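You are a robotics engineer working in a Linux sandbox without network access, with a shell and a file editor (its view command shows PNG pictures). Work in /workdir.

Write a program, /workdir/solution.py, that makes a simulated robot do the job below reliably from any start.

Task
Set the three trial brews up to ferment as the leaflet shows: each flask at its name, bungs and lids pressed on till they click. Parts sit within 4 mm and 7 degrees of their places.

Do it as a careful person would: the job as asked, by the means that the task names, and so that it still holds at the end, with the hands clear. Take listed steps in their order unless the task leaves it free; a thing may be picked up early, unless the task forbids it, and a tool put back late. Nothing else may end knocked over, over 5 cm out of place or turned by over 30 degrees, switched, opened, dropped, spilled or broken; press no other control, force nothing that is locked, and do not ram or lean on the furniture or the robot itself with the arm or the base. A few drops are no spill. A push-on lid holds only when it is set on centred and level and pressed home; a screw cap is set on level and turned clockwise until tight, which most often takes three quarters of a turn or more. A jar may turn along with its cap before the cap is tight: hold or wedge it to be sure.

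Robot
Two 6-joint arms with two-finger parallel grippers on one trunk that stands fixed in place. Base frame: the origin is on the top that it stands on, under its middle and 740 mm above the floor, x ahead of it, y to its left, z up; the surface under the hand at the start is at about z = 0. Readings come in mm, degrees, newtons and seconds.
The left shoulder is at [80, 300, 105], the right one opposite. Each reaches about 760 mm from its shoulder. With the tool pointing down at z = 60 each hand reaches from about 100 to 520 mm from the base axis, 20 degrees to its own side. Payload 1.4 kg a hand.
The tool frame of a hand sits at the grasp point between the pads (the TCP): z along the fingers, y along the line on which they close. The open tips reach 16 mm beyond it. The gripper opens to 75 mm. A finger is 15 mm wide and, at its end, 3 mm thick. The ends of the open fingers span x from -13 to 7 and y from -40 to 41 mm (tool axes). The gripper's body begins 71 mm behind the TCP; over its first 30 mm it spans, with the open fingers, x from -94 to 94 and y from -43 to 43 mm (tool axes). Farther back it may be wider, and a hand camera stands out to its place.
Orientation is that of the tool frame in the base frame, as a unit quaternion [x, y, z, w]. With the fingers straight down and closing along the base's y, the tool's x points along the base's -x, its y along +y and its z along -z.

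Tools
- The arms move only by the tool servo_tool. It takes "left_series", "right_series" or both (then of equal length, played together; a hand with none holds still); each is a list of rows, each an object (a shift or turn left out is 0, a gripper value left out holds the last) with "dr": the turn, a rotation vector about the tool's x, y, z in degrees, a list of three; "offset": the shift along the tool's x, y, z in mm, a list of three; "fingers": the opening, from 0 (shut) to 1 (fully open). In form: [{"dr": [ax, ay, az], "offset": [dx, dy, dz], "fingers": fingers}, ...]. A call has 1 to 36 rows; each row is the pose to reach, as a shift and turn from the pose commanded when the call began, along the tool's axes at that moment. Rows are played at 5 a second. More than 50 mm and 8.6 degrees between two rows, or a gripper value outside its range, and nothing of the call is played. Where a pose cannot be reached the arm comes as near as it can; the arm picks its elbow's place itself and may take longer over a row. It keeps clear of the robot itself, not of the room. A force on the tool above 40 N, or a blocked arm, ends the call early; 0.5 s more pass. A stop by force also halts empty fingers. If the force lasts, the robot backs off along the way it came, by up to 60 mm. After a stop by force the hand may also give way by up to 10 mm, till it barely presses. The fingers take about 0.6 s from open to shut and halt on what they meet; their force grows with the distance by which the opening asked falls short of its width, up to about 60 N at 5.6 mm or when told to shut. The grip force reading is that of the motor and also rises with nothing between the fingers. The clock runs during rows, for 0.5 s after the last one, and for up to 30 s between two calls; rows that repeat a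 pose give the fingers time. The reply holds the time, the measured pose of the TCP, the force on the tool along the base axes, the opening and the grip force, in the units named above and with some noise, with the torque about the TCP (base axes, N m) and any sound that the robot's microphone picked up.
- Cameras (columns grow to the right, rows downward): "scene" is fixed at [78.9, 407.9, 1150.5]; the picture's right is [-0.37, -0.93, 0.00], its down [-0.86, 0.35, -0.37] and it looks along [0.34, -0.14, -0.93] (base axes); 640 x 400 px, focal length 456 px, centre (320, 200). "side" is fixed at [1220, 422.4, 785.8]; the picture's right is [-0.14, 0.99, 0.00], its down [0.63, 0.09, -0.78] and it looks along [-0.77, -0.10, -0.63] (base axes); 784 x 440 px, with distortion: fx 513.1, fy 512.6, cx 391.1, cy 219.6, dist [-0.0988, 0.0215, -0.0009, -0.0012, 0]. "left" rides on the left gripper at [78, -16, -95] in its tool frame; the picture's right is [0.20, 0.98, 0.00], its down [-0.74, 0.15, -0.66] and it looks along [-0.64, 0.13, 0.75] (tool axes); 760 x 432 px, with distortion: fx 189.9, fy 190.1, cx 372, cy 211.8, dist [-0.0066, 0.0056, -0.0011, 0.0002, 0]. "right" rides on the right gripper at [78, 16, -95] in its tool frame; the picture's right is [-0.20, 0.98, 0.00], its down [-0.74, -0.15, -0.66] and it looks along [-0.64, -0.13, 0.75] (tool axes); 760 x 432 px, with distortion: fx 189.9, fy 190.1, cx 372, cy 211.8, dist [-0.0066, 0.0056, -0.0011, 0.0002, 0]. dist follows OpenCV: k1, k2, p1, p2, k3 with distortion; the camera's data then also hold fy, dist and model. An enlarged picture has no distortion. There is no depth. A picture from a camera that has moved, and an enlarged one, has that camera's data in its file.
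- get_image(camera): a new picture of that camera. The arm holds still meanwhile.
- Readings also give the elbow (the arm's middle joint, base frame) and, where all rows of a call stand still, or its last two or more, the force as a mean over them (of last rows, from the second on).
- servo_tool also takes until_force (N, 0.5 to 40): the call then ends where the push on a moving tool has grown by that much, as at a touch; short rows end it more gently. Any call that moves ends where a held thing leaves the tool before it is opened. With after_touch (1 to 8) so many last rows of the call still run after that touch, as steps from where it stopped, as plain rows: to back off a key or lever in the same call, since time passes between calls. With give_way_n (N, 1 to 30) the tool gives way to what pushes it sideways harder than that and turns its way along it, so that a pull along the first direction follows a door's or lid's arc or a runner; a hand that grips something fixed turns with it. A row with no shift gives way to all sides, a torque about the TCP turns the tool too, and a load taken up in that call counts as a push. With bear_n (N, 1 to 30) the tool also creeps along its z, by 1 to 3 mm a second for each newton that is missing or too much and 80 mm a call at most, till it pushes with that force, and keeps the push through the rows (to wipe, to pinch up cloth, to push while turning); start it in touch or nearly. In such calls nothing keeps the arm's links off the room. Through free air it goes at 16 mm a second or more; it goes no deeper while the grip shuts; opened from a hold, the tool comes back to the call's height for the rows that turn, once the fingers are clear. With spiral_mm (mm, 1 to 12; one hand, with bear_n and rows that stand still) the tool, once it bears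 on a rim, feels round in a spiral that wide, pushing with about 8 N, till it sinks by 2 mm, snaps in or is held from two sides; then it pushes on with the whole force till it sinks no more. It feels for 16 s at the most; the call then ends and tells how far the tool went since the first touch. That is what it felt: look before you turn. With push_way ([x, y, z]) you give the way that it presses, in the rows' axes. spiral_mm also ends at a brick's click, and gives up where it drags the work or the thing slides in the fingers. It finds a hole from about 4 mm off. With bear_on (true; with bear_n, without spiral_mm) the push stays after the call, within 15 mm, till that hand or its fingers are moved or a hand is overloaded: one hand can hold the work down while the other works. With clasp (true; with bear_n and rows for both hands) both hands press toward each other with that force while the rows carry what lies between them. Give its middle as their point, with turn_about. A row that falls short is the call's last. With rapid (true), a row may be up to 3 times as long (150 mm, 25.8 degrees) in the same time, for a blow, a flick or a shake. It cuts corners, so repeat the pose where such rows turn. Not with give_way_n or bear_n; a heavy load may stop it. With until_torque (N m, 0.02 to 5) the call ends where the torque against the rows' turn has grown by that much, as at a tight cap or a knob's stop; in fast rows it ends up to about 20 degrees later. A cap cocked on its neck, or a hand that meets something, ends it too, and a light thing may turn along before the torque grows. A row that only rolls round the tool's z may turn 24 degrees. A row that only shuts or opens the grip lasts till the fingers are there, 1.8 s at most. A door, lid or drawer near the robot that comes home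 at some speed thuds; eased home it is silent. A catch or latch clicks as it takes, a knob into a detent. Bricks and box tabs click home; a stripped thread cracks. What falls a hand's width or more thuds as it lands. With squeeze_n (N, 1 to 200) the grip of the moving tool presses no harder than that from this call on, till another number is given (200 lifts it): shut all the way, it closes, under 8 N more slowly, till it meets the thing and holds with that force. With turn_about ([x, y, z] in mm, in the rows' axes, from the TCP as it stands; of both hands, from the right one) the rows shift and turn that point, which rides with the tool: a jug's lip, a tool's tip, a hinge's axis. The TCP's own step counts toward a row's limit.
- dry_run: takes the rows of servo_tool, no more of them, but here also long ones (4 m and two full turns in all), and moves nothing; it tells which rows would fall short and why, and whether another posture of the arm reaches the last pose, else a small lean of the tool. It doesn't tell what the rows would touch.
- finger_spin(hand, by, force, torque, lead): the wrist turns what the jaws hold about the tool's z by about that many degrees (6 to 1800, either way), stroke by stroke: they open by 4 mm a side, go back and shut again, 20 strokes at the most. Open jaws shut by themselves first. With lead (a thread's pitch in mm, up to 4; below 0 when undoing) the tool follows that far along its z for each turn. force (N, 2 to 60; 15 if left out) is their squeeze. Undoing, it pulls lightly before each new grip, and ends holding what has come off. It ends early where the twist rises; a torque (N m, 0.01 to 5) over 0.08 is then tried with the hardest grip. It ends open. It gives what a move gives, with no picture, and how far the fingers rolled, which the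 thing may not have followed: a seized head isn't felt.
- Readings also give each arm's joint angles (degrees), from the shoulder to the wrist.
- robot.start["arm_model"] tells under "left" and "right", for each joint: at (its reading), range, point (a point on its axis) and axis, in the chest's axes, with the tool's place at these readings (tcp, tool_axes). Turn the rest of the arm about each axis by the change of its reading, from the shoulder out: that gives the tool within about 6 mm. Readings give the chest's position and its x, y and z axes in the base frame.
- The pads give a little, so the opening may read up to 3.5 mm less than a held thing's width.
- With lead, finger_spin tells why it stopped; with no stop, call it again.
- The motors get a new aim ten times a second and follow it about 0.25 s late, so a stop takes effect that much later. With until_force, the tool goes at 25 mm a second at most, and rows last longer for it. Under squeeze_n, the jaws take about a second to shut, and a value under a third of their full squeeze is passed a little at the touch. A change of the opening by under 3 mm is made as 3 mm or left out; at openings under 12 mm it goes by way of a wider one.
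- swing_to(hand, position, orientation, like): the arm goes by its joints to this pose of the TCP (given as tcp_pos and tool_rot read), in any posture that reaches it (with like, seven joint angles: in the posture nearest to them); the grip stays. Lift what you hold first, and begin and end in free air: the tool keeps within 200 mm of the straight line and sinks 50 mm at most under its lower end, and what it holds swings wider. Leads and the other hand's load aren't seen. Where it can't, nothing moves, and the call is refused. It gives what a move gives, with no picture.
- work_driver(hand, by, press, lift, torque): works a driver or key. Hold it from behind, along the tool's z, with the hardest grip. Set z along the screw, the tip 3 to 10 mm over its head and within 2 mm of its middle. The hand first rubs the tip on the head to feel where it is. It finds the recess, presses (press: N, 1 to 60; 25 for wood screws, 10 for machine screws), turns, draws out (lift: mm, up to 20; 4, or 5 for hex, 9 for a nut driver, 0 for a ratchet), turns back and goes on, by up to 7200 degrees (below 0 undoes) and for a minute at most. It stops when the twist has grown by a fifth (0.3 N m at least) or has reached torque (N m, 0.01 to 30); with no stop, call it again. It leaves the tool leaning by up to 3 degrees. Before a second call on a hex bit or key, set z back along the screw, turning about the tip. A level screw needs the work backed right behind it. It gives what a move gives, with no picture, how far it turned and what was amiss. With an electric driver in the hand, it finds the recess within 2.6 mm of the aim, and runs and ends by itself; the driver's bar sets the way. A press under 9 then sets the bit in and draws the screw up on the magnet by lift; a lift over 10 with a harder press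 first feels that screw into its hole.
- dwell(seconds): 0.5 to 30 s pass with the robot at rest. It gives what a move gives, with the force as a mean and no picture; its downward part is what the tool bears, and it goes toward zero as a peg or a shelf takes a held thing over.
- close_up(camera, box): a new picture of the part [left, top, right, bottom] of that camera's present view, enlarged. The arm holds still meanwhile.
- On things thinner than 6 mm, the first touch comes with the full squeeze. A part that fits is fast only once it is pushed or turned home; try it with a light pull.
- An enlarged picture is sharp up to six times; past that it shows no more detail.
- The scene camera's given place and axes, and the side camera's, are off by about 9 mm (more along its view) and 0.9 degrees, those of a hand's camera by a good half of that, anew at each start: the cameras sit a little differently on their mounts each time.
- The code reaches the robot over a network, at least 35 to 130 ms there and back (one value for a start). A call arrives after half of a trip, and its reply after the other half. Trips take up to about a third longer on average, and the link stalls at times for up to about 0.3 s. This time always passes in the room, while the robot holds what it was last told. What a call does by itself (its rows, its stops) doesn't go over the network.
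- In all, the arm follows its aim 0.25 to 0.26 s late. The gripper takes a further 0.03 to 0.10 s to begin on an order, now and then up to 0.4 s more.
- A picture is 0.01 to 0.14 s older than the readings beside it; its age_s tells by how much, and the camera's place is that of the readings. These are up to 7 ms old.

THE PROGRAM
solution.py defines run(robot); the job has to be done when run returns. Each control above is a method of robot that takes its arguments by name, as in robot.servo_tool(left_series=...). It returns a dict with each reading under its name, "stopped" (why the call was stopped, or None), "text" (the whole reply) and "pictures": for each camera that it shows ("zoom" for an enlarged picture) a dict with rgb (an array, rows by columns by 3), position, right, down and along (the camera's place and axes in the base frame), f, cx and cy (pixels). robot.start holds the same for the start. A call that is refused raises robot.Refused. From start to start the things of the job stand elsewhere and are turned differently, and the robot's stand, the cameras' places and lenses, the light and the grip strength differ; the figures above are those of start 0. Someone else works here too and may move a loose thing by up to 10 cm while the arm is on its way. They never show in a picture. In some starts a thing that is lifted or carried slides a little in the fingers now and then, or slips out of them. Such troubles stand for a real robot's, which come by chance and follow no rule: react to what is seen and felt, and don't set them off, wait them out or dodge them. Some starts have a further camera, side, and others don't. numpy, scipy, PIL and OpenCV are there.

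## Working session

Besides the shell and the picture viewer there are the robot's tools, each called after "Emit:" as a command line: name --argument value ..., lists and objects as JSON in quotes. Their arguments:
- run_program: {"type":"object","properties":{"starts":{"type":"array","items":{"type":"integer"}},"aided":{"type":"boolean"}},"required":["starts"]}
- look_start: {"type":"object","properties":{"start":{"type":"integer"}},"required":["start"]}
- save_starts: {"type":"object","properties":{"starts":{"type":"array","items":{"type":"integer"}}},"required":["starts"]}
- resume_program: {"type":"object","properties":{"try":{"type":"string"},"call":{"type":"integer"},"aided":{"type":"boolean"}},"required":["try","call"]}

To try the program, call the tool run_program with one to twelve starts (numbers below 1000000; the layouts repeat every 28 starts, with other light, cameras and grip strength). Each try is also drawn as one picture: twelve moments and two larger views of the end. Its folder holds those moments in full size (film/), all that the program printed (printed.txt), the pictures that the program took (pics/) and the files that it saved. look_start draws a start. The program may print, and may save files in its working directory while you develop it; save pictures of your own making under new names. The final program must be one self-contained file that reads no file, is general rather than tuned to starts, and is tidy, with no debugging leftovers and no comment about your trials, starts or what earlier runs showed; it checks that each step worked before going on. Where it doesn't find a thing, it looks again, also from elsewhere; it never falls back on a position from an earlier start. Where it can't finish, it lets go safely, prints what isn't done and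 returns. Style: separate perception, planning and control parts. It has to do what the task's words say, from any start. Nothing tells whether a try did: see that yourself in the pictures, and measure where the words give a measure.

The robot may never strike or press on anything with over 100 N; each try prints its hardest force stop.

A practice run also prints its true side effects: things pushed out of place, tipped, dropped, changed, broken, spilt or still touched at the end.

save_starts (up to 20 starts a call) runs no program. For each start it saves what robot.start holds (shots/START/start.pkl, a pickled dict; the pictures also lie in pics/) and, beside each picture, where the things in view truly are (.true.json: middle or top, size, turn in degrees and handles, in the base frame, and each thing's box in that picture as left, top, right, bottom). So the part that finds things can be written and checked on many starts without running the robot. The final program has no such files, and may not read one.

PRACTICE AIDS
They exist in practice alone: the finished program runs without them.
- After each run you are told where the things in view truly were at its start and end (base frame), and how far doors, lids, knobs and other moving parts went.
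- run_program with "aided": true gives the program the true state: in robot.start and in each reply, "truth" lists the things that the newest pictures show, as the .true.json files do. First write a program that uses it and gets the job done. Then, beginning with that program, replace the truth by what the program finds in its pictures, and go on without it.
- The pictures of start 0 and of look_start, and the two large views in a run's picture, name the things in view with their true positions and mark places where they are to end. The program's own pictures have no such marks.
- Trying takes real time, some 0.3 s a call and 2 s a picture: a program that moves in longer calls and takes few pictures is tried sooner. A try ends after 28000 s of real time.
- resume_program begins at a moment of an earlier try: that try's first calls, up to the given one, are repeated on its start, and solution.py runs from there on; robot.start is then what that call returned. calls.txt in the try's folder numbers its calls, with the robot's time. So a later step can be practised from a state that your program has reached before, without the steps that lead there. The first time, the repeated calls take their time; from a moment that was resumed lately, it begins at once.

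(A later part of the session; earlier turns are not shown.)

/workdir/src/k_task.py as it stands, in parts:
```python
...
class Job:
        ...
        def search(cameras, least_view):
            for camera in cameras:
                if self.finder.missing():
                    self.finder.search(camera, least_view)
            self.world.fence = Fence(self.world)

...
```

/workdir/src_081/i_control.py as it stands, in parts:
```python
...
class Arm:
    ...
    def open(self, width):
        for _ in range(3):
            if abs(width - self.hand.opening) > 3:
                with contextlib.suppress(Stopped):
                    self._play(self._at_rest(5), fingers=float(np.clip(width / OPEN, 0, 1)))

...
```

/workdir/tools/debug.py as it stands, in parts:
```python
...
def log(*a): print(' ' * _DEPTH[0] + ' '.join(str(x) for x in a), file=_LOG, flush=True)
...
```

```bash
cd /workdir; cat src/e_eyes*; cat /tmp/s.py
```

```text
# ======================================================================================
# PERCEPTION: taking pictures and reading things from them
# ======================================================================================

class Camera(Body):
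    """A fixed camera, or one that rides on a hand."""

    def __init__(self, name, data, hand):
        self.lens = Picture(data)
        self.balance = np.ones(3)
        carrier = np.eye(4) if hand is None else hand.kinematics.forward(hand.read)
        super().__init__(name, inverse(carrier) @ self.lens.pose, hand)

    def sees(self, points):
        return self.lens.contains(apply(inverse(self.pose), points))

    def box_round(self, points, margin):
        """The part of the view that holds these points, with a margin in mm; None if it has none of them."""
        points = apply(inverse(self.pose), points)
        points = points[points[:, 2] > 15]
        if not self.lens.contains(points).any():
            return None
        pixels, pad = self.lens.project(points), margin * self.lens.focal / points[:, 2:]
        low, high = np.maximum((pixels - pad).min(0), 0), np.minimum((pixels + pad).max(0), self.lens.size)
        half = np.maximum(high - low, self.lens.size / 6) / 2
        middle = np.clip((low + high) / 2, half, self.lens.size - half)
        return [int(v) for v in (*(middle - half), *(middle + half))]


class Group:
    """Several bodies as one shape, in the axes of the first."""

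    def __init__(self, bodies, hidden):
        self.bodies, self.hidden = bodies, hidden
        self.poses = [inverse(bodies[0].pose) @ body.pose for body in bodies]

    def outline(self, eye):
        parts = []
        for body, pose in zip(self.bodies, self.poses):
            part = body.shape.outline(apply(inverse(pose), eye))
            part = part.pick(part.seen & ~self.hidden(body, apply(body.pose, part.points)))
            parts.append(Outline(apply(pose, part.points), part.tangents @ pose[:3, :3].T,
                                 part.inward @ pose[:3, :3].T, part.inner, part.outer, True))
        return Outline.join(parts)


class Eyes:
    """Takes pictures and feeds what they show into the world's filter."""

    GOOD = 0.42          # the share of a thing's edges that must be found
    # The same for a thing that is just where it is expected.
    ENOUGH = {"bung": 0.46, "float": 0.48, "lid": 0.35, "tube": 0.36, **dict.fromkeys(VESSELS, 0.32)}

    def __init__(self, link, world):
        self.link, self.world = link, world
        self.rng = np.random.default_rng(0)
        self.cameras = {}
        for name in link.start["pictures"]:
            hand, data = world.hands.get(name), link.call("get_image", camera=name)["pictures"][name]
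            doubt = spread((3, 3, 6), 0.5) if hand else spread((6, 6, 12), 0.8)
            self.cameras[name] = world.add(Camera(name, data, hand), doubt)
        self.fixed = [camera for camera in self.cameras.values() if camera.parent is None]
        self.overhead = min(self.fixed, key=lambda camera: camera.pose[2, 2])

    def take(self, camera, box=None):
        if box is None:
            data = self.link.call("get_image", camera=camera.kind)["pictures"][camera.kind]
        else:
            data = self.link.call("close_up", camera=camera.kind, box=box)["pictures"]["zoom"]
        return Picture(data, camera.balance)

    # ---------------------------------------------------------------- what hides what

    def robot_parts(self, camera):
        """The robot as hulls and balls, less what lies round this camera."""
        hulls, balls = list(MAST), []
        for hand in self.world.hands.values():
            pose = hand.pose
            hulls += [hull.moved(pose) for hull in finger_hulls(hand.opening) + [GRIPPER_BODY]]
            hulls += foot_hulls(hand.kinematics)
            balls.append(hand.balls(hand.posture))
            if camera.parent is not hand:
                own = camera_balls(hand.kinematics)
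                balls.append(np.c_[apply(pose, own[:, :3]), own[:, 3]])
        return hulls, np.concatenate(balls)

    def hidden_test(self, camera, ignore=()):
        """A function that tells which points of a body the camera can't see for other things."""
        eye = camera.pose[:3, 3]
        robot_hulls, balls = self.robot_parts(camera)
        things = {thing: thing.hulls() for thing in self.world.things if thing not in ignore}
        margin = 0.5 if camera.parent else 3.0

        def hidden(body, points):
            length = np.linalg.norm(points - eye, axis=1)
            rays = (points - eye) / length[:, None]
            along = np.clip(rays @ (balls[:, :3] - eye).T, 0, length[:, None])
            out = (np.linalg.norm(eye + along[..., None] * rays[:, None] - balls[:, :3], axis=2) < balls[:, 3]).any(1)
            for hull in robot_hulls:
                out |= hull.hides(points, eye, margin)
            floor = points[:, 2].min(initial=eye[2]) + 2.5
            for thing, hulls in things.items():
                touching = body is not None and (thing is body.parent or thing.parent is body)
                for hull in hulls:
                    if thing is not body and hull.corners[:, 2].max() > floor:
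                        out |= hull.hides(points, eye, -0.3 if touching else 1.0)
            return out

        return hidden

    def in_view(self, camera, body, ignore=()):
        """The share of a body's edges that the camera would see now."""
        outline = body.shape.outline(apply(inverse(body.pose), camera.pose[:3, 3]))
        points = apply(body.pose, outline.points[outline.seen])
        return np.mean(camera.sees(points) & ~self.hidden_test(camera, ignore)(body, points)) if len(points) else 0

    # ---------------------------------------------------------------- measuring

    def sight(self, camera, picture, body, shape=None, slack=spread(0.4, 0.4)):
        """Fits a body to a picture, without believing it yet."""
        expected, _ = self.world.relation(body, camera)
        covariance = self.world.doubt(body, camera) + np.diag(slack ** 2)
        test, pose = self.hidden_test(camera), camera.pose

        def hidden(points):
            return np.zeros(len(points), bool) if shape else test(body, apply(pose, points))

        fits = [EdgeFit(picture, looks, expected, covariance, hidden, self.rng).best()
                for looks in ([shape] if shape else body.looks)]
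        return max(filter(None, fits), key=lambda fit: fit.quality, default=None)

    def believe(self, camera, body, sighting, floor=None):
        """Takes a sighting in, with the errors that a picture has beyond its noise."""
        middle = np.zeros(3) if body.shape is None else body.shape.middle
        ray = apply(inverse(sighting.pose), np.zeros(3)) - middle
        errors = np.diag((spread(0.15, 0.35) if floor is None else floor) ** 2)
        errors[:3, :3] += np.outer(ray, ray) * 0.003 ** 2
        about_middle = adjoint(frame(middle))
        errors = about_middle @ errors @ about_middle.T
        information = np.linalg.solve(np.eye(6) + sighting.information @ errors, sighting.information)
        return self.world.observe(body, camera, sighting.pose, information, sighting.twist, limit=6.5)

    def measure(self, camera, picture, body):
        """Measures a body where it is thought to be, if it shows plainly."""
        sighting = self.sight(camera, picture, body)
        return sighting is not None and sighting.quality > 0.5 and self.believe(camera, body, sighting)

    def track(self, camera, picture, body):
        """Measures a body that may have shifted a little since it was last seen."""
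        near = self.sight(camera, picture, body)
        far = self.sight(camera, picture, body, slack=np.maximum(body.slack, spread(2.5, 1)))
        known, enough = near.quality if near else 0, self.ENOUGH.get(body.kind, self.GOOD)
        best = far.quality if far else 0
        if body.held and body.parent is camera.parent and known < min(max(best - 0.08, 0.45), 0.6):
            if self._find_slid(camera, body, max(known + 0.08, best + 0.04, enough, self.GOOD)):
                return True
        if known > max(enough, best - 0.08) and self.believe(camera, body, near):
            return True
        if best < max(enough, self.GOOD):
            return False
        self.world.loosen(body, body.slack)
        if camera.parent is not None and not body.held:
            self.world.shake(camera.parent)
        return self.believe(camera, body, far)

    def _find_slid(self, camera, body, least):
        """Looks whether a held thing has slid down between the pads, or swung about the line on which they close."""
        was, tool = body.local, body.parent.pose
        guesses = [frame(-depth * tool[2, :3] * (1, 0, 1), turn(1, angle * DEG)) @ was
                   for depth in (0, 8, 16, 24) for angle in (-14, 0, 14)]
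        corners = np.concatenate([apply(tool @ guess, body.shape.corners) for guess in guesses])
        picture, fits = self.close_up(camera, [body], corners), []
        for body.local in guesses:
            fits.append(self.sight(camera, picture, body, slack=spread(3, 5)))
        body.local, best = was, max(filter(None, fits), key=lambda fit: fit.quality, default=None)
        if best is None or best.quality < least:
            return False
        self.world.reset(body, camera.local @ best.pose, body.parent, body.slack)
        return self.believe(camera, body, best)

    def close_up(self, camera, bodies, points=None):
        """A picture that just holds these bodies, or these points on them."""
        if points is None:
            points = np.concatenate([apply(body.pose, body.shape.corners) for body in bodies])
        doubt = max(np.sqrt(np.diag(self.world.doubt(body, camera))[:3].max()) for body in bodies)
        box = camera.box_round(points, 5 + 2.5 * doubt)
        return None if box is None else self.take(camera, box)

    def look(self, camera, bodies):
        """Measures in one close-up those of the bodies that are in view; gives those that were seen."""
        bodies = [body for body in bodies if self.in_view(camera, body) > 0.15]
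        picture = self.close_up(camera, bodies) if bodies else None
        return [body for body in bodies if picture is not None and self.track(camera, picture, body)]

    def look_round(self, camera, picture):
        """Measures the things that stand in the camera's whole view, which calibrates it and its arm."""
        eye = camera.pose[:3, 3]
        near = [thing for thing in self.world.things if thing.kind != "leaflet" and not thing.held
                and thing.shape.size / np.linalg.norm(apply(thing.pose, thing.shape.middle) - eye) > 0.1
                and self.in_view(camera, thing) > 0.3]
        near.sort(key=lambda thing: -thing.shape.size)
        if near and np.diag(self.world.doubt(near[0], camera))[3:].max() > DEG ** 2:
            sighting = self.sight(camera, picture, near[0], Group(near, self.hidden_test(camera)))
            if sighting is None or sighting.quality < 0.35:
                return []
            self.believe(camera, near[0], sighting, spread(3, 0.7))
        return [thing for thing in near if self.measure(camera, picture, thing)]

    def sees_float(self, camera, cup):
        """Whether a float shows in a cup's mouth; None if the camera can't look in."""
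        if not self.look(camera, [cup]):
            return None
        eye, top = apply(inverse(cup.pose), camera.pose[:3, 3]), FLOAT_SEAT[2] + SHAPES["float"].height
        points = np.vstack([ring(2, top), ring(5, top)])
        at_rim = points + (eye - points) * (cup.shape.height - top) / (eye[2] - top)
        points = apply(cup.pose, points[np.hypot(at_rim[:, 0], at_rim[:, 1]) < 12])
        lids = [thing for thing in self.world.things if thing.parent is cup]
        points = points[~self.hidden_test(camera, lids)(cup, points)]
        if len(points) < 5:
            return None
        picture = self.close_up(camera, [cup])
        colours = picture.colours(picture.project(apply(inverse(camera.pose), points))[None])
        return bool(likeness(colours, MATERIAL_INDEX["yellow"]).mean() > 0.4)

    # ---------------------------------------------------------------- setting the cameras up

    def balance_colours(self, camera, picture):
        """Takes out the camera's colour cast, judging by the bench between the robot's feet and ahead."""
        points = self.rng.uniform((60, -350, 0), (560, 500, 0), (4000, 3))
        points = points[camera.sees(points)]
        points = points[~self.hidden_test(camera)(None, points)] if self.world.things else points
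        if len(points) < 50:
            return
        colours = picture.colours(picture.project(apply(inverse(camera.pose), points))[None])[0]
        bench = np.array(MATERIALS["table"][0], float)
        miss = np.linalg.norm(chroma(colours) - chroma(bench), axis=1)
        colour = np.median(colours[miss <= np.percentile(miss, 40)], axis=0)
        for _ in range(3):
            colour = np.median(colours[np.linalg.norm(chroma(colours) - chroma(colour), axis=1) < 0.04], axis=0)
        gain, most = bench / colour, 1.05 if camera.parent else 1.33          # from low down, the bench may glare
        camera.balance = camera.balance * np.clip(gain / gain.mean(), 1 / most, most)

    def find_fingers(self, camera):
        """Measures how a hand camera sits, from the open fingers in its picture."""
        hand, shape = camera.parent, open_fingers_shape()
        picture = self.take(camera, camera.box_round(apply(hand.pose, shape.corners), 10))
        expected, _ = self.world.relation(hand, camera)
        sighting = EdgeFit(picture, shape, expected, self.world.doubt(hand, camera),
                           lambda points: np.zeros(len(points), bool), self.rng).best()
        if sighting is not None and sighting.quality > 0.55:
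            self.believe(camera, hand, sighting, spread(0.5, 0.8))


exec(open('tools/dev.py').read())
import re
T=HOLDS['tube'].tools()[:,0]; O=np.array([inverse(t)[:3,3] for t in T])
for f in sorted(glob.glob('runs/07[7-9]*/log.txt')+glob.glob('runs/08*/log.txt')):
    s=open(f).read()
    if 'place tube' not in s: continue
    s=s[s.index('place tube'):]
    m=re.search(r'(left|right) tube [\d/]+ at \[([^\]]*)\] tilt [\d.]+ w',s)
    if not m: continue
    o=np.array(m[2].split(),float); k=np.linalg.norm(O-o,axis=1).argmin(); cam=apply(T[k],np.array([78,-16 if m[1]=='left' else 16,-95.]))
    q=[int(x) for x in re.findall(r'(?:left|right) .*tube (?:NO )?(\d+)/\d+ off',s)]
    a=np.degrees(tool_angles(T[k])).round()
    print(f[5:-8].ljust(13),m[1][0],re.search(r'chose .*?\) ([\d.]+)',s)[1],a,cam.round(),'q',int(np.median(q)),min(q),'slid',s.count('slid True'),s.count('slid False'),'low',s.count('_lower'),'F',s.count('FAIL'))
```

```bash
cd /workdir; cat tools/debug.py; cat tools/dev.py; python3 /tmp/s.py
```

```text
# ---- development only ----
import pickle, time, traceback, os
np.set_printoptions(precision=1, suppress=True, linewidth=200)
_LOG = open('log.txt', 'w'); _T0 = time.time(); _DEPTH = [0]; _NOTES = []
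def log(*a): print(' ' * _DEPTH[0] + ' '.join(str(x) for x in a), file=_LOG, flush=True)
_WAS = {}
class Spy:
    def __init__(s, robot): s.r = robot; s.start = robot.start; s.Refused = robot.Refused; s.n = 0; s.t = 0; s.truth = robot.start.get('truth'); s.last = robot.start; s.wait = 0
    def __getattr__(s, name):
        def call(**kw):
            s.n += 1; t = time.time(); r = getattr(s.r, name)(**kw); s.wait += time.time() - t
            if 'time_s' in r: s.t = r['time_s']; s.last = r
            if r.get('truth'):
                s.truth = r['truth']
                for t in s.truth:
                    if t['name'].endswith(('flask', 'jar', 'stand')) and (t['name'].endswith('stand') or 60 < t['centre'][2] < 90):
                        v = (*[round(c) for c in t['centre']], t['tilt'])
                        if _WAS.get(t['name']) != v: _WAS[t['name']] = v; log('T', s.n, t['name'][:6], *v)
            odd = [l for l in r.get('text', '').split('\n') if any(w in l.lower() for w in ('heard', 'short', 'stopped', 'left the'))]
            if odd: log('!!', s.n, odd)
            return r
        return call
def _name(x):
    if isinstance(x, Body): return x.kind
    if isinstance(x, Seat): return 'on ' + (x.base.kind if x.base else 'bench')
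    if isinstance(x, (list, tuple)) and x and isinstance(x[0], Body): return '+'.join(b.kind for b in x)
    if isinstance(x, list) and x and isinstance(x[0], tuple): return ' '.join(a + ':' + b[:2] for a, b in x)
    if isinstance(x, (str, int, bool, Exception)): return str(x)
    if isinstance(x, float): return f'{x:.2f}'
    if isinstance(x, Grip): return f'h{np.degrees(x.heading):.0f}/p{np.degrees(tool_angles(x.tool)[1]):.0f}'
    return ''
def trace(cls, name, after=None):
    f = getattr(cls, name)
    def g(self, *a, **k):
        if after is None: log(f'[{SPY.n} t{SPY.t:.0f}]', name, *([self.hand.side[0].upper()] if cls is Handler else []), *[_name(x) for x in a]); _DEPTH[0] += 1
        try: r = f(self, *a, **k)
        except Failure as e:
            if not hasattr(e, 'logged'): e.logged = 1; log('FAIL', name, e); _NOTES.append(f'{SPY.n} {name}: {str(e)[:70]}')
            raise
        finally:
            if after is None: _DEPTH[0] -= 1
        if after: after(self, r, *a, **k)
        return r
    setattr(cls, name, g)
def _miss(name):
    def f(self, r, goal, *a, **k):
        h = self.hand; log(f'[{SPY.n}]', name, 'miss', h.pose[:3, 3] - goal[:3, 3], 'z', round(h.pose[2, 3], 1))
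    return f
trace(Arm, 'glide', _miss('glide')); trace(Arm, 'come_in', _miss('come_in'))
for _n in ('bear', 'press'): trace(Arm, _n, lambda s, r, push, *a, _n=_n, **k: log(f'[{SPY.n}]', _n, round(float(push), 1), s.hand.pose[:3, 3], 'F', SPY.last[s.side + '_force']))
trace(Arm, 'shut', lambda s, r, *a: log(f'[{SPY.n}] shut', s.hand.opening, SPY.last[s.side + '_finger_force']))
_Q = []; _MOVES = []; QUIET = False
_play = Arm._play
def play(self, commands, *a, **k):
    before = self.hand.read.copy(); held = self.world.carried(self.hand); prev = self.hand.command.copy()
    try: r = _play(self, commands, *a, **k)
    except Stopped:
        K = self.kinematics; gap = lambda c, q: np.linalg.norm((K.forward(c) - K.forward(q))[:3, 3]).round()
        log('lead from', gap(prev, before), 'to', gap(commands[-1], self.hand.read), np.degrees(commands[-1] - self.hand.read), 'planned', np.degrees(K.lag_for(self.hand.read, self.push)), 'F', SPY.last[self.side + '_force']); raise
    _MOVES.append(dict(n=SPY.n, side=self.side, before=before, read=self.hand.read.copy(), cmds=np.vstack([prev, commands]), push=self.push.copy(), held=held and held.kind, bias=self.bias.copy(), by=traceback.extract_stack()[-2].name))
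    return r
Arm._play = play
_sight = Eyes.sight
def sight(self, *a, **k):
    s = _sight(self, *a, **k); _Q.append('-' if s is None else f'{s.quality * 100:.0f}'); return s
Eyes.sight = sight
_LINE = []; _SEAT = [None]
def _tracked(self, ok, camera, picture, body): _LINE.append(f"{body.kind}{'' if ok else ' NO'} {'/'.join(_Q[-2:])}")
trace(Eyes, 'track', _tracked)
_HEAD = [0]
def _hf(seat, b):
    if b.held: _HEAD[0] = tool_angles(b.parent.pose)[0]
    return turn(2, -_HEAD[0]) @ seat.pose[:3, :3]
def _looked(self, r, camera, bodies, slack=None):
    if _LINE:
        b, seat = bodies[-1], _SEAT[0]
        where = (('off', *(seat.offsets(b) @ _hf(seat, b).T), 'tilt', np.degrees(_hf(seat, b) @ (inverse(seat.pose) @ b.pose)[:3, 2])[:2]) if seat is not None and b not in seat.bases else ('at', b.local[:3, 3], 'tilt', round(np.degrees(tilt_of(b.pose)), 1)))
        log(f'[{SPY.n}]', camera.kind, ', '.join(_LINE), *where, *(['w', b.parent.opening] if b.held else []))
    _LINE.clear()
trace(Eyes, 'look', _looked)
trace(Eyes, 'look_round', lambda s, r, camera, picture: log(f'[{SPY.n}] round', camera.kind, ''.join(b.kind[:2] + ' ' for b in r)))
trace(Eyes, '_find_slid', lambda s, r, *a: (log('slid', r, *_Q[-12:]), _Q.__delitem__(slice(-12, None))))
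trace(Eyes, 'find_fingers', lambda s, r, camera: log('fingers', camera.kind, r))
trace(Eyes, 'sees_float', lambda s, r, *a: log('float seen', r))
trace(Finder, '_fit', lambda s, r, camera, picture, kind, pose, *a: log(f'[{SPY.n}] fit', kind, pose[:2, 3].round(), None if r is None else (round(float(r.quality), 2), r.count)))
trace(Finder, 'search', lambda s, r, *a: log('missing', s.missing()))
trace(Finder, 'strayed', lambda s, r, camera, picture: r and log('strayed', camera.kind, [(b.kind, b.pose[:2, 3].round()) for b in r]))
trace(Finder, 'find_again', lambda s, r, thing, camera: log('again', camera.kind, thing.kind, r, thing.pose[:2, 3]))
def _true(thing): return [(t['name'][-5:], [int(v) for v in t['centre']], int(t['yaw']), t['tilt']) for t in SPY.truth or [] if np.linalg.norm(np.array(t['centre'][:2]) - thing.pose[:2, 3]) < 45]
_put = Handler.put
def put(self, seat):
    _SEAT[0] = seat; thing = self.load
    try: return _put(self, seat)
    finally:
        _SEAT[0] = None
        if SPY.truth: log('true', _true(thing))
Handler.put = put
trace(Planner, 'leaving', lambda s, r, hand, thing, seat: thing.held and log('leaving', round(r.score.max(), 2), _name(r.best(thing))))
trace(Job, 'choose', lambda s, r, *a: log('chose', r[0], round(r[1].score, 2), r[1].thing.pose[:2, 3]))
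for _n in ('park', 'take', 'put', '_lower', '_fasten', '_wring', '_let_go', 'confirm'): trace(Handler, _n)
for _n in ('survey', 'place', 'recover', 'find'): trace(Job, _n)
class _P(pickle.Pickler):
    def persistent_id(s, o):
        if o is SPY: return 'robot'
        for k, v in SHAPES.items():
            if o is v: return 'shape:' + k
        if isinstance(o, type) and globals().get(o.__name__) is o: return 'class:' + o.__name__
        if isinstance(o, np.ndarray) and o.ndim == 3 and o.shape[0] > 100: return 'none'
class _U(pickle.Unpickler):
    def persistent_load(s, p): return SPY if p == 'robot' else None if p == 'none' else SHAPES[p[6:]] if p[:6] == 'shape:' else globals()[p[6:]]
_JOB = []
def _save(self, r, *a):
    with open(f'ck_{SPY.n}.pkl', 'wb') as f: _P(f).dump(self)
    log(f'== checkpoint {SPY.n} placed {len(self.placed)} real {time.time() - _T0:.0f} wait {SPY.wait:.0f}'); _JOB[:] = [self]
    if STOP is not None and len(self.placed) >= STOP: Job.leave = lambda s: None; raise SystemExit
_KIND = {'flask stand':'stand','cider flask':'cider','plum wine flask':'plum','ginger beer flask':'ginger','catch jar':'water','airlock cup':'cup','airlock float':'float','bored bung':'bung','airlock lid':'lid','airlock holder':'holder','blow-off tube':'tube','leaflet':'leaflet'}
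def _surveyed(self, r):
    T = SPY.get_image(camera='scene').get('truth') or []; out = []
    for t in T + [t for t in SPY.start.get('truth') or [] if t['name'] not in [u['name'] for u in T]]:
        k = _KIND[t['name']]; B = self.world.all(k)
        if not B: continue
        e = [apply(b.pose, b.shape.middle)[:2] - t['centre'][:2] for b in B]; i = np.argmin(np.linalg.norm(e, axis=1))
        out.append((k, e[i], (np.degrees(yaw_of(B[i].pose)) - t['yaw'] + 90) % 180 - 90))
    if out:
        m = np.median([e for _, e, _ in out], axis=0); print('survey', SPY.n, 'shift', m.round(), [(k, (e - m).round().tolist(), round(y)) for k, e, y in out if np.linalg.norm(e - m) > 12 or k == 'leaflet'])
trace(Job, 'survey', _surveyed); trace(Job, 'survey', _save); trace(Job, 'place', _save)
def _verdict():
    T = SPY.get_image(camera='scene')['truth']; of = lambda n: [t for t in T if n in t['name']]
    st = of('stand')[0]; S = inverse(upright((*st['centre'][:2], 0), st['yaw'] * DEG)); out = []
    def rel(t, x, z): return ','.join(f'{v:.0f}' for v in apply(S, t['centre']) - (x, 6, z)).replace('-0', '0') + (f'/t{t["tilt"]}' if t['tilt'] else '')
    for v, n, z in (('cider', 'cider', 85.5), ('plum', 'plum', 85.5), ('ginger', 'ginger', 85.5), ('water', 'jar', 65.5)):
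        x = WELLS[v][0]; out.append(v[:2].upper() + ' ' + ' '.join(rel(t, x, z) for t in of(n)))
        for k, z in (('bung', 161), ('cup', 195), ('float', 203), ('lid', 235)):
            out += [k[0] + rel(t, x, z) for t in of(k) if np.hypot(*(apply(S, t['centre'])[:2] - (x, 6))) < 20]
    return ' '.join(out) + ' TUBE ' + ' '.join(rel(t, 108.7, 142) for t in of('tube'))
_run = run
def run(robot):
    global SPY
    SPY = Spy(robot)
    try:
        if RESUME:
            SPY.n = int(RESUME.split('_')[-1][:-4]); job = _U(open(RESUME, 'rb')).load()
            for H in job.handlers.values(): H.clicks = job.link.clicks; job.planner.__dict__.update(whim=0., rng=np.random.default_rng(0))
            (EXTRA or Job.work)(job); job.leave()
        else: _run(SPY)
    except SystemExit: pass
    except Exception: log(''.join(l for l in traceback.format_exc().splitlines(True) if ', in g' not in l and '^^' not in l and 'r = f(' not in l)); print(traceback.format_exc().strip().split('\n')[-1])
    if SPY.truth:
        try: print(_verdict())
        except Exception as e: print('no verdict', repr(e))
    if _JOB and _JOB[0].placed:
        J = _JOB[0]; print('own', ' '.join(f"{n[:2]} {','.join(f'{v:.1f}' for v in (J.placed[n, n].local[:2, 3] - WELLS[n][:2]))}" for n in VESSELS if (n, n) in J.placed))
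    pickle.dump(_MOVES, open('moves.pkl', 'wb'))
    print(f'placed {len(_JOB[0].placed) if _JOB else 0} calls {SPY.n} sim {SPY.t:.0f} real {time.time() - _T0:.0f} wait {SPY.wait:.0f}', _NOTES[:8])
import sys,json,pickle,glob,time
exec(''.join(open(f).read() for f in sorted(glob.glob('/workdir/src/[a-y]_*.py'))))
np.set_printoptions(precision=2,suppress=True,linewidth=180)
def load(path):
    d=json.load(open(path[:-4]+'.json')); d['rgb']=cv2.imread(path)[:,:,::-1].copy(); return d
def draw(pic,items,scale=1,img=None):
    if img is None: img=cv2.resize(np.clip(pic.rgb,0,255).astype(np.uint8),None,fx=scale,fy=scale,interpolation=cv2.INTER_CUBIC)
    for shape,pose,col in items:
        if getattr(shape,'pieces',1):
            o=shape.outline(inverse(pose)[:3,3]); P=apply(pose,o.points[o.seen])
        else: P=apply(pose,shape.corners)
        P=P[pic.contains(P)]
        for u in (pic.project(P)+.5)*scale-.5: cv2.circle(img,(int(u[0]*16),int(u[1]*16)),16 if getattr(shape,'pieces',1) else 64,col,-1,cv2.LINE_AA,4)
    return img
def grid(imgs,cols,path,w=None):
    if w: imgs=[cv2.resize(i,(w,int(i.shape[0]*w/i.shape[1])),interpolation=cv2.INTER_AREA) for i in imgs]
    H=max(i.shape[0] for i in imgs);W=max(i.shape[1] for i in imgs);rows=(len(imgs)+cols-1)//cols
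    s=np.zeros((H*rows,W*cols,3),np.uint8)
    for k,i in enumerate(imgs): s[k//cols*H:k//cols*H+i.shape[0],k%cols*W:k%cols*W+i.shape[1]]=i
    cv2.imwrite(path,s[:,:,::-1])
KIND={'flask stand':'stand','cider flask':'cider','plum wine flask':'plum','ginger beer flask':'ginger','catch jar':'water','airlock cup':'cup','airlock float':'float','bored bung':'bung','airlock lid':'lid','airlock holder':'holder','blow-off tube':'tube','leaflet':'leaflet'}
def true_bodies(s):
    sys.path.insert(0,'/workdir/tools'); from truth import things
    out=[]
    for t in things(s):
        k=KIND[t['name']]; y=t['yaw']*DEG; p=np.array([*t['centre'][:2],t['foot_top_z'][0]])
        if k=='tube': y+=np.pi; p=p-46.3*np.array([np.cos(y),np.sin(y),0])
        out.append((k,upright(p,y)))
    return out
class _U(pickle.Unpickler):
    def persistent_load(s, p): return None if p in ('robot','none') else SHAPES[p[6:]] if p[:6] == 'shape:' else globals()[p[6:]]
def checkpoint(path): return _U(open(path,'rb')).load()
def picture_at(run, job, side='left', which=-1):
    cam=job.eyes.cameras[side]; want=(cam.parent.kinematics.forward(cam.parent.read)@cam.local)[:3,3]
    fs=[f for f in sorted(glob.glob(run+'/pics/*zoom.json')) if np.linalg.norm(json.load(open(f))['position']-want)<.4]
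    return Picture(load(fs[which][:-5]+'.png'),cam.balance), fs
def pic_of(run,n,job,side='left'):
    """the first close-up of the hand camera after move n"""
    k=Kinematics(side); cam=job.eyes.cameras[side]; m=[m for m in pickle.load(open(f'{run}/moves.pkl','rb')) if m['n']<=n and m['side']==side][-1]
    J={f:json.load(open(f))['position'] for f in sorted(glob.glob(f'{run}/pics/*zoom.json'))}; want=(k.forward(m['read'])@cam.local)[:3,3]
    f=min(J,key=lambda f:np.linalg.norm(J[f]-want)); return Picture(load(f[:-5]+'.png'),cam.balance),m,f
def pic_files(run):
    """call number -> json file of its picture (whole tries only)"""
    calls=[int(l.split()[0]) for l in open(run+'/calls.txt') if l.split()[-1] in ('get_image','close_up')]
    fs=sorted((f for f in glob.glob(run+'/pics/*.json') if 'true' not in f and int(f.split('/')[-1].split('_')[0])>0),key=lambda f:int(f.split('/')[-1].split('_')[0]))
    return dict(zip(calls,fs))
def pic_at(run,n,balance=np.ones(3)): return Picture(load(pic_files(run)[n][:-5]+'.png'),balance)
077_start101  l 0.82 [ -0.  50. -20.] [-81. -14. 170.] q 66 62 slid 0 0 low 1 F 0
077_start103  l 0.91 [ -0.  20. -45.] [-62.  36. 219.] q 77 74 slid 0 0 low 1 F 0
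077_start105  l 0.77 [ -0.  40. -35.] [-78.   2. 191.] q 51 23 slid 1 0 low 1 F 0
077_start110  l 0.95 [180.  60. -40.] [170.  24. 157.] q 79 75 slid 0 0 low 1 F 0
077_start113  r 0.64 [-0. 60. 70.] [-80.  22. 170.] q 73 65 slid 0 0 low 1 F 0
077_start27   l 0.91 [ -0.  45. -10.] [-80. -13. 178.] q 57 55 slid 0 0 low 1 F 0
077_start55   l 0.91 [ -0.  45. -10.] [-80. -13. 178.] q 71 66 slid 0 0 low 1 F 0
077_start89   l 0.75 [ -0.  30. -50.] [-72.  26. 203.] q 77 71 slid 0 0 low 1 F 0
077_start95   l 0.47 [180.  -0.  65.] [123.  96. 188.] q 68 64 slid 0 0 low 1 F 0
077_start99   l 0.65 [ -0.  45. -65.] [-80.   7. 182.] q 63 60 slid 0 0 low 1 F 0
083_start132  l 0.81 [ -0.  25. -50.] [-68.  33. 210.] q 73 43 slid 0 1 low 1 F 0
083_start134  l 0.83 [ -0.  35. -40.] [-76.  11. 199.] q 68 65 slid 0 0 low 1 F 0
083_start138  l 0.96 [180.  60. -40.] [170.  24. 157.] q 76 75 slid 0 0 low 1 F 1
083_start140  l 0.81 [ -0.  25. -60.] [-68.  41. 203.] q 76 71 slid 0 0 low 1 F 0
083_start143  l 0.92 [ -0.  30. -40.] [-72.  18. 207.] q 71 64 slid 0 0 low 1 F 0
083_start158  l 0.78 [ -0.  45. -30.] [-80.  -6. 182.] q 63 60 slid 0 0 low 1 F 0
083_start159  l 0.92 [ -0.  20. -45.] [-62.  36. 219.] q 73 70 slid 0 0 low 1 F 0
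083_start166  l 0.95 [ -0.  25. -35.] [-68.  19. 217.] q 73 65 slid 0 0 low 1 F 0
083_start171  l 0.91 [ -0.  30. -40.] [-72.  18. 207.] q 73 69 slid 0 0 low 1 F 0
083_start187  l 0.91 [ -0.  20. -45.] [-62.  36. 219.] q 78 74 slid 0 0 low 1 F 0
084_start200  l 0.83 [ -0.  45. -25.] [-80.  -8. 181.] q 66 62 slid 0 0 low 1 F 0
084_start201  l 0.76 [ -0.  30. -50.] [-72.  26. 203.] q 73 70 slid 0 0 low 1 F 0
084_start202  l 0.7 [ -0.  35. -60.] [-76.  23. 193.] q 76 70 slid 0 0 low 1 F 0
084_start203  l 0.89 [ -0.  30. -45.] [-72.  22. 205.] q 76 73 slid 0 0 low 1 F 0
084_start204  l 0.82 [ -0.  45. -25.] [-80.  -8. 181.] q 56 53 slid 0 0 low 1 F 0
084_start205  l 0.88 [ -0.  40. -40.] [-78.   4. 191.] q 55 49 slid 1 3 low 1 F 0
084_start206  l 0.85 [ -0.  40. -45.] [-78.   7. 190.] q 66 56 slid 0 0 low 1 F 0
084_start207  l 0.47 [180.  -0.  65.] [123.  96. 188.] q 75 66 slid 0 0 low 1 F 0
084_start208  l 0.87 [ -0.  20. -50.] [-62.  41. 216.] q 76 73 slid 0 0 low 1 F 0
084_start209  l 0.69 [ -0.  40. -55.] [-78.  12. 189.] q 75 67 slid 0 0 low 1 F 0
084_start210  l 0.94 [ -0.  25. -40.] [-68.  24. 215.] q 68 65 slid 0 0 low 1 F 0
084_start211  l 0.66 [ -0.  45. -65.] [-80.   7. 182.] q 63 53 slid 0 0 low 1 F 0
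085_start212  l 0.86 [ -0.  30. -45.] [-72.  22. 205.] q 81 77 slid 0 0 low 1 F 0
085_start213  l 0.82 [ -0.  50. -20.] [-81. -14. 170.] q 64 57 slid 0 0 low 1 F 1
085_start214  l 0.78 [ -0.  45. -30.] [-80.  -6. 182.] q 50 22 slid 3 14 low 5 F 3
085_start215  l 0.91 [ -0.  20. -45.] [-62.  36. 219.] q 80 78 slid 0 0 low 1 F 0
085_start216  l 0.81 [ -0.  30. -40.] [-72.  18. 207.] q 73 66 slid 0 0 low 1 F 0
085_start217  l 0.76 [ -0.  40. -40.] [-78.   4. 191.] q 51 33 slid 3 1 low 1 F 10
085_start218  l 0.83 [ -0.  35. -40.] [-76.  11. 199.] q 60 56 slid 0 0 low 1 F 0
085_start219  l 0.69 [ -0.  25. -70.] [-68.  48. 195.] q 73 69 slid 0 0 low 1 F 0
085_start220  l 0.86 [ -0.  35. -50.] [-76.  18. 197.] q 75 67 slid 0 0 low 1 F 0
085_start221  l 0.82 [ -0.  35. -45.] [-76.  14. 198.] q 63 58 slid 0 0 low 1 F 0
085_start222  l 0.95 [ -0.  20. -40.] [-62.  30. 222.] q 68 65 slid 0 0 low 1 F 0
085_start223  l 0.92 [ -0.  45. -10.] [-80. -13. 178.] q 68 60 slid 0 0 low 1 F 0
```

```bash
cd /workdir; cat > /tmp/h.py <<'E'
import glob,re,collections,numpy as np
R=collections.defaultdict(list)
for f in sorted(glob.glob('runs/077*/log.txt')+glob.glob('runs/08*/log.txt')):
    L=open(f).read().split('\n'); last=None; seat=None
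    for l in L:
        m=re.search(r'(\w+)(?: NO)? [\d-]+/[\d-]+ off \[([^\]]*)\]',l)
        if m: last=(m[1],np.array(m[2].split(),float))
        m=re.search(r'\] _lower \w on (\w+)',l)
        if m: seat=m[1]; pend=True
        if re.search(r'\] (_fasten|_let_go)',l) and seat and last and pend:
            R[last[0],seat].append((last[1][2],np.hypot(*last[1][:2]),f[5:-8])); pend=False
for k,v in R.items():
    z=np.array([a[0] for a in v]); r=np.array([a[1] for a in v])
    print(k,len(v),'z',np.percentile(z,[0,5,50,95,100]).round(1),'r',np.percentile(r,[50,95,100]).round(1),[ (a[0],a[2]) for a in sorted(v)[:3]])
E
python3 /tmp/h.py; cut -c1-150 runs/085_start217/log.txt | grep -v "round\| miss \| bear " | awk '/place tube/{f=1} f' | head -50
```

```text
('water', 'stand') 48 z [-0.4 -0.4 -0.   0.5  1.3] r [1.9 2.4 2.6] [(np.float64(-0.4), '077_start101'), (np.float64(-0.4), '085_start213'), (np.float64(-0.4), '084_start211')]
('ginger', 'stand') 48 z [-0.4 -0.4  0.2  1.1  1.8] r [2.  3.5 4.4] [(np.float64(-0.4), '084_start201'), (np.float64(-0.4), '077_start89'), (np.float64(-0.4), '084_start210')]
('plum', 'bench') 2 z [-0.3 -0.3  0.   0.3  0.3] r [2.  2.1 2.1] [(np.float64(-0.3), '085_start213'), (np.float64(0.3), '077_start101')]
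('plum', 'stand') 46 z [-1.  -0.8  0.2  1.3  1.7] r [1.1 2.5 4. ] [(np.float64(-1.0), '084_start204'), (np.float64(-0.9), '084_start209'), (np.float64(-0.8), '085_start218')]
('cider', 'stand') 46 z [-1.1 -0.4  0.1  0.7  1.1] r [1.5 2.9 3.5] [(np.float64(-1.1), '084_start209'), (np.float64(-0.4), '077_start89'), (np.float64(-0.4), '085_start217')]
('bung', 'ginger') 46 z [0.7 1.1 2.3 9.1 9.6] r [2.6 4.7 5.2] [(np.float64(0.7), '083_start159'), (np.float64(1.0), '083_start132'), (np.float64(1.1), '083_start187')]
('bung', 'plum') 46 z [0.5 0.9 6.4 8.6 8.8] r [1.5 3.6 4.4] [(np.float64(0.5), '083_start159'), (np.float64(0.8), '077_start55'), (np.float64(0.9), '085_start217')]
('bung', 'cider') 46 z [0.1 0.6 1.4 9.2 9.5] r [1.5 3.2 3.7] [(np.float64(0.1), '083_start132'), (np.float64(0.5), '084_start203'), (np.float64(0.6), '077_start103')]
('cup', 'bung') 92 z [-0.1  0.   0.2  0.4  0.7] r [0.4 0.9 1.1] [(np.float64(-0.1), '077_start113'), (np.float64(-0.1), '077_start101'), (np.float64(-0.0), '084_start204')]
('float', 'cup') 92 z [38.5 39.1 40.5 42.  44.3] r [0.7 1.4 2.2] [(np.float64(38.5), '085_start214'), (np.float64(38.9), '077_start110'), (np.float64(38.9), '085_start216')]
('lid', 'cup') 89 z [0.  0.3 1.1 3.1 4.3] r [1.5 2.7 3.6] [(np.float64(0.0), '084_start203'), (np.float64(0.1), '084_start204'), (np.float64(0.2), '084_start201')]
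('lid', 'holder') 8 z [-3.6 -3.1 -2.2 -0.5 -0.3] r [4.1 8.  9.2] [(np.float64(-3.6), '077_start101'), (np.float64(-2.3), '085_start213'), (np.float64(-2.3), '077_start27')]
('tube', 'bung') 44 z [-6.8 -4.2 -1.   0.4  0.7] r [1.8 3.6 5.3] [(np.float64(-6.8), '084_start205'), (np.float64(-6.8), '085_start217'), (np.float64(-4.2), '077_start105')]
('float', 'bench') 15 z [-0.2 -0.1  0.6  0.9  1. ] r [1.4 2.1 2.4] [(np.float64(-0.2), '077_start89'), (np.float64(-0.1), '085_start216'), (np.float64(0.1), '080_start102')]
('lid', 'bench') 17 z [-1.9 -1.8 -1.1  0.4  0.7] r [1.9 3.7 4.1] [(np.float64(-1.9), '083_start158'), (np.float64(-1.8), '077_start27'), (np.float64(-1.6), '084_start202')]
('bung', 'bench') 3 z [0.2 0.4 2.  2.3 2.3] r [1.5 3.4 3.6] [(np.float64(0.2), '077_start55'), (np.float64(2.0), '077_start27'), (np.float64(2.3), '085_start223')]
('float', 'holder') 4 z [-0.5 -0.4  0.   0.4  0.4] r [0.9 1.2 1.2] [(np.float64(-0.5), '085_start223'), (np.float64(-0.1), '077_start27'), (np.float64(0.2), '077_start55')]
('tube', 'holder') 1 z [-1.8 -1.8 -1.8 -1.8 -1.8] r [4.1 4.1 4.1] [(np.float64(-1.8), '085_start214')]
[755 t888] place tube:gi
 chose ('tube', 'ginger') 0.76 [302.3 -90.9]
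 [755 t888] park R 1.22
 [755 t888] take L tube h-54/p40 on bung
  [762] left tube 75/75 at [70.4 -0.1  5.4] tilt 1.1
  [765] left tube 44/44 at [70.5 -0.2  5.4] tilt 1.1
  [767] left tube 49/50 at [70.5 -0.2  5.4] tilt 1.1
  [769] left tube 40/45 at [70.5 -0.2  5.5] tilt 1.2
  [770] shut 7.9 38.5
  slid False 48 44 32 36 42 37 34 41 35 37 44 35
  [772] left tube 42/43 at [112.1 103.1  70.7] tilt 2.0 w 7.9
  [774] left holder 50/50 at [359.9 -50.2   0.2] tilt 0.2
  slid True 50 44 36 47 42 34 36 44 35 34 40 35
  [776] left tube 41/42 at [ 94.5 100.1  84.6] tilt 9.2 w 7.9
  [778] left holder NO 5/7 at [359.9 -50.2   0.2] tilt 0.2
  [779] left tube 49/46 at [ 94.5 100.2  84.7] tilt 1.0 w 7.9
  [781] left holder NO 4/4 at [359.9 -50.2   0.2] tilt 0.2
  [782] left tube 51/54 at [ 94.6 100.2  84.6] tilt 0.9 w 7.9
  [784] left holder NO 4/5 at [359.9 -50.2   0.2] tilt 0.2
  [785] left tube 54/53 at [ 94.4 100.3  84.6] tilt 1.1 w 7.9
  FAIL glide the arm can't reach there
 [785 t920] recover the arm can't reach there
 [786 t924] put L on bung
  leaving 0.63 h52/p29
  [790] left tube 46/50 off [-18.6 -63.4  82.2] [-22.1 -31.1  82.6] tilt [ 0.2 -0.5] w 7.9
  [793] side bung 83/83, water 83/83, tube 48/87 off [ 0.  -4.6 81.3] [-1.  -7.6 82.2] tilt [0.6 1.8] w 7.9
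  slid True 52 54 60 60 53 59 60 34 56 36 34 30
  [795] left bung 62/63, water 74/74, tube 33/50 off [27.1 -3.6 80.9] [34.2 -8.4 74.6] tilt [-4.2  1.2] w 7.9
  [797] left bung 54/53, water 65/66, tube 53/55 off [-0.9  0.7 78.4] [-0.6  1.1 78.1] tilt [-0.2 -0.3] w 7.9
  [797 t935] _lower L on bung h52/p29
   [799] left bung 51/55, water 66/67, tube 51/51 off [-0.5  0.8 66.8] [-0.6  0.7 66.9] tilt [ 0.1 -0.4] w 7.9
   [801] left bung 57/56, water 69/69, tube 51/55 off [-0.5  1.8 55.4] [-0.6  2.3 55.5] tilt [ 0.  -0.6] w 7.9
   [803] left bung 54/56, water 70/70, tube 50/58 off [-1.9  1.4 45.5] [-2.   3.  45.7] tilt [ 0.1 -0.6] w 7.9
   [805] left bung 56/57, water 70/70, tube 52/52 off [ 1.5  1.5 34. ] [ 1.3  2.4 34.3] tilt [ 0.1 -0.6] w 7.9
   [807] left bung 62/64, water 71/71, tube 57/55 off [ 0.9  1.8 25.2] [ 0.4  2.4 25.7] tilt [ 0.3 -0.3] w 7.9
   [809] left bung 63/64, water 70/70, tube 51/56 off [ 2.4 -0.3 27.3] [ 2.4 -0.5 27.2] tilt [-0.  -0.1] w 7.9
   [811] left bung 70/73, water 72/72, tube 55/55 off [ 1.6  0.6 18.7] [ 1.9  0.5 18.4] tilt [-0.2 -0. ] w 7.9
   slid True 51 56 63 58 54 63 45 56 69 46 54 63
   [814] left bung 70/70, water 70/70, tube 51/60 off [-7.8  1.1 -8.2] [-23.2   6.9   9.7] tilt [10.1 -2.8] w 7.9
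   [816] left bung 75/74, water 75/75, tube 52/49 off [-0.7 -0.2 -2.3] [-4.  -0.9  1. ] tilt [ 2.  -0.1] w 7.9
   [817] press 2.0 [315.1 111.2 222.3] F [0.5, 2.2, -0.2]
   [818] left bung 79/81, water 78/76, tube 61/62 off [-1.5  5.1 -6.8] [-3.2  8.3 -5.4] tilt [ 1.  -1.8] w 7.9
  [818 t961] _let_go L on bung h52/p29
   !! 820 ['heard: thud']
 [820 t965] confirm L tube on bung
  [822] left bung 88/89, water 85/85, tube NO 16/14 at [ 60.7  70.1 -86.4] tilt 2.3
  [823] scene tube NO 22/22 at [ 60.7  70.1 -86.4] tilt 2.3
  [824] side tube NO 12/14 at [ 60.7  70.1 -86.4] tilt 2.3
  FAIL confirm the tube isn't where it was
[824 t968] recover the tube isn't where it was
```

```bash
cd /workdir; cat > /tmp/h2.py <<'E'
import glob,re,collections,numpy as np
R=collections.defaultdict(list)
for f in sorted(glob.glob('runs/077*/log.txt')+glob.glob('runs/08*/log.txt')):
    L=open(f).read().split('\n'); pend=False
    for l in L:
        m=re.search(r'\] _lower \w on (\w+)',l)
        if m: seat=m[1]; pend=True
        if re.search(r'\] (_fasten|_let_go|press)',l) or 'FAIL' in l: pend=False
        m=re.search(r'\[(\d+)\].* (\w+)(?: NO)? [\d-]+/[\d-]+ off \[([^\]]*)\].*tilt \[([^\]]*)\]',l)
        if m and pend: R[m[2],seat].append((round(float(np.hypot(*np.array(m[4].split(),float))),1),f[5:-8],m[1]))
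for k,v in R.items():
    z=np.array([a[0] for a in v])
    print(k,len(v),'tilt',np.percentile(z,[50,95,99,100]).round(1),[a for a in sorted(v)[-4:] if a[0]>4.5])
E
python3 /tmp/h2.py; cut -c1-150 runs/084_start205/log.txt | grep -v "round\| miss \| bear " | awk '/place tube/{f=1} f' | tail -32
```

```text
('water', 'stand') 101 tilt [0.2 0.5 0.7 0.7] []
('ginger', 'stand') 108 tilt [0.2 0.4 0.5 0.5] []
('plum', 'bench') 2 tilt [0.6 0.6 0.6 0.6] []
('plum', 'stand') 96 tilt [0.2 0.5 0.6 0.7] []
('cider', 'stand') 102 tilt [0.2 0.4 0.5 0.5] []
('bung', 'ginger') 77 tilt [0.4 0.9 1.1 1.3] []
('bung', 'plum') 84 tilt [0.3 0.7 0.8 0.9] []
('bung', 'cider') 64 tilt [0.4 0.8 0.9 0.9] []
('cup', 'bung') 308 tilt [0.3 0.9 1.4 1.4] []
('float', 'cup') 221 tilt [0.4 1.7 4.6 8. ] [(4.7, '077_start27', '788'), (7.7, '083_start158', '737'), (8.0, '083_start158', '732')]
('lid', 'cup') 268 tilt [0.3 1.  1.5 1.9] []
('lid', 'holder') 13 tilt [0.2 0.6 0.6 0.6] []
('tube', 'bung') 353 tilt [ 0.3  0.8  1.5 10.5] [(10.5, '085_start217', '814')]
('float', 'bench') 28 tilt [0.2 0.5 0.6 0.6] []
('lid', 'bench') 32 tilt [0.2 0.4 0.5 0.5] []
('NO', 'stand') 2 tilt [0.2 0.4 0.4 0.4] []
('bung', 'bench') 6 tilt [0.2 0.7 0.8 0.8] []
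('float', 'holder') 5 tilt [0.2 0.3 0.3 0.3] []
('cup', 'cup') 1 tilt [0.3 0.3 0.3 0.3] []
('tube', 'holder') 6 tilt [0.4 0.8 0.8 0.8] []
  [866] left tube 48/50 at [113.7 103.6  70.8] tilt 0.2 w 7.8
  [868] left holder 62/63 at [372.6 -46.   -0.1] tilt 0.1
  [869] left tube 51/54 at [113.7 103.6  70.9] tilt 0.2 w 7.8
  [871] left holder 77/85 at [366.6 -45.7  -0.1] tilt 0.1
  [872] left tube 55/57 at [113.7 103.7  71. ] tilt 0.7 w 7.8
 [872 t974] put L on bung
  leaving 0.59 h30/p41
  [876] left tube 58/60 off [  4.4 -76.8  92.1] [  1.9 -53.3  90.2] tilt [-1.2  0.4] w 7.8
  [879] scene bung 62/61, water 76/79, tube 69/67 off [-3.8 -0.5 86.7] [-1.7  1.1 84.7] tilt [-1.3  0. ] w 7.8
  [880] side bung 88/90, water 81/83, tube 72/76 off [-3.8 -0.6 89.3] [-2.4  0.3 88. ] tilt [-0.8 -0.1] w 7.8
  [881] left bung 76/76, tube 59/61 off [-2.7 -0.6 91.2] [ 0.4 -0.7 88.3] tilt [-1.8  0.3] w 7.8
  [882] scene water 77/80 at [157.2   5.6   7.8] tilt 0.5
  [884] left bung 78/78, water 91/91, tube 55/58 off [-0.2  0.6 76.4] [-0.3  1.5 76.4] tilt [ 0.  -0.6] w 7.8
  [884 t985] _lower L on bung h30/p41
   [886] left bung 78/78, water 87/88, tube 56/58 off [-0.9 -0.2 65. ] [-1.3  1.1 65.4] tilt [ 0.3 -0.5] w 7.8
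   [888] left bung 74/74, water 90/90, tube 55/59 off [ 0.2  0.3 55.2] [ 0.2  1.  55.2] tilt [-0.  -0.3] w 7.8
   [890] left bung 78/79, water 89/89, tube 53/57 off [ 0.1 -0.  45.5] [-0.2  0.6 45.7] tilt [ 0.1 -0.3] w 7.8
   [892] left bung 83/82, water 90/90, tube 53/54 off [ 0.4 -0.8 34.1] [-0.1 -0.4 34.6] tilt [ 0.3 -0. ] w 7.8
   [894] left bung 85/85, water 89/90, tube 49/55 off [ 1.6 -0.4 26.5] [ 1.2 -0.4 26.9] tilt [ 0.2 -0. ] w 7.8
   [896] left bung 85/85, water 90/90, tube 54/59 off [ 0.7  0.8 17.9] [ 0.3  1.1 18.2] tilt [ 0.2 -0.2] w 7.8
   slid True 52 58 49 35 56 64 36 69 60 31 67 65
   [899] left bung 89/89, water 91/91, tube 51/61 off [ 1.4 -4.5 -4.5] [-0.8  0.4 -2.2] tilt [1.5 0.1] w 7.8
   [901] left bung 79/79, water 90/90, tube 57/57 off [ 1.9 -4.3  0.5] [ 1.9 -4.2  0.5] tilt [0.  0.6] w 7.8
   [902] press 2.0 [347.  168.9 233.2] F [1.3, -0.7, 0.4]
   slid False 48 55 57 38 61 52 51 65 60 26 66 60
   [904] left bung 80/81, water 90/90, tube 57/66 off [ 1.5 -4.3 -6.8] [-0.2 -3.3 -5.1] tilt [1.  0.2] w 7.8
  [904 t1007] _let_go L on bung h30/p41
 [906 t1011] confirm L tube on bung
  [908] left bung 76/78, water 86/85, tube 45/67 at [-74.9  35.7 -91.8] tilt 4.0
== checkpoint 908 placed 14 real 2011 wait 1863
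[908 t1014] park L 1.22
[909 t1018] park R 1.22
```

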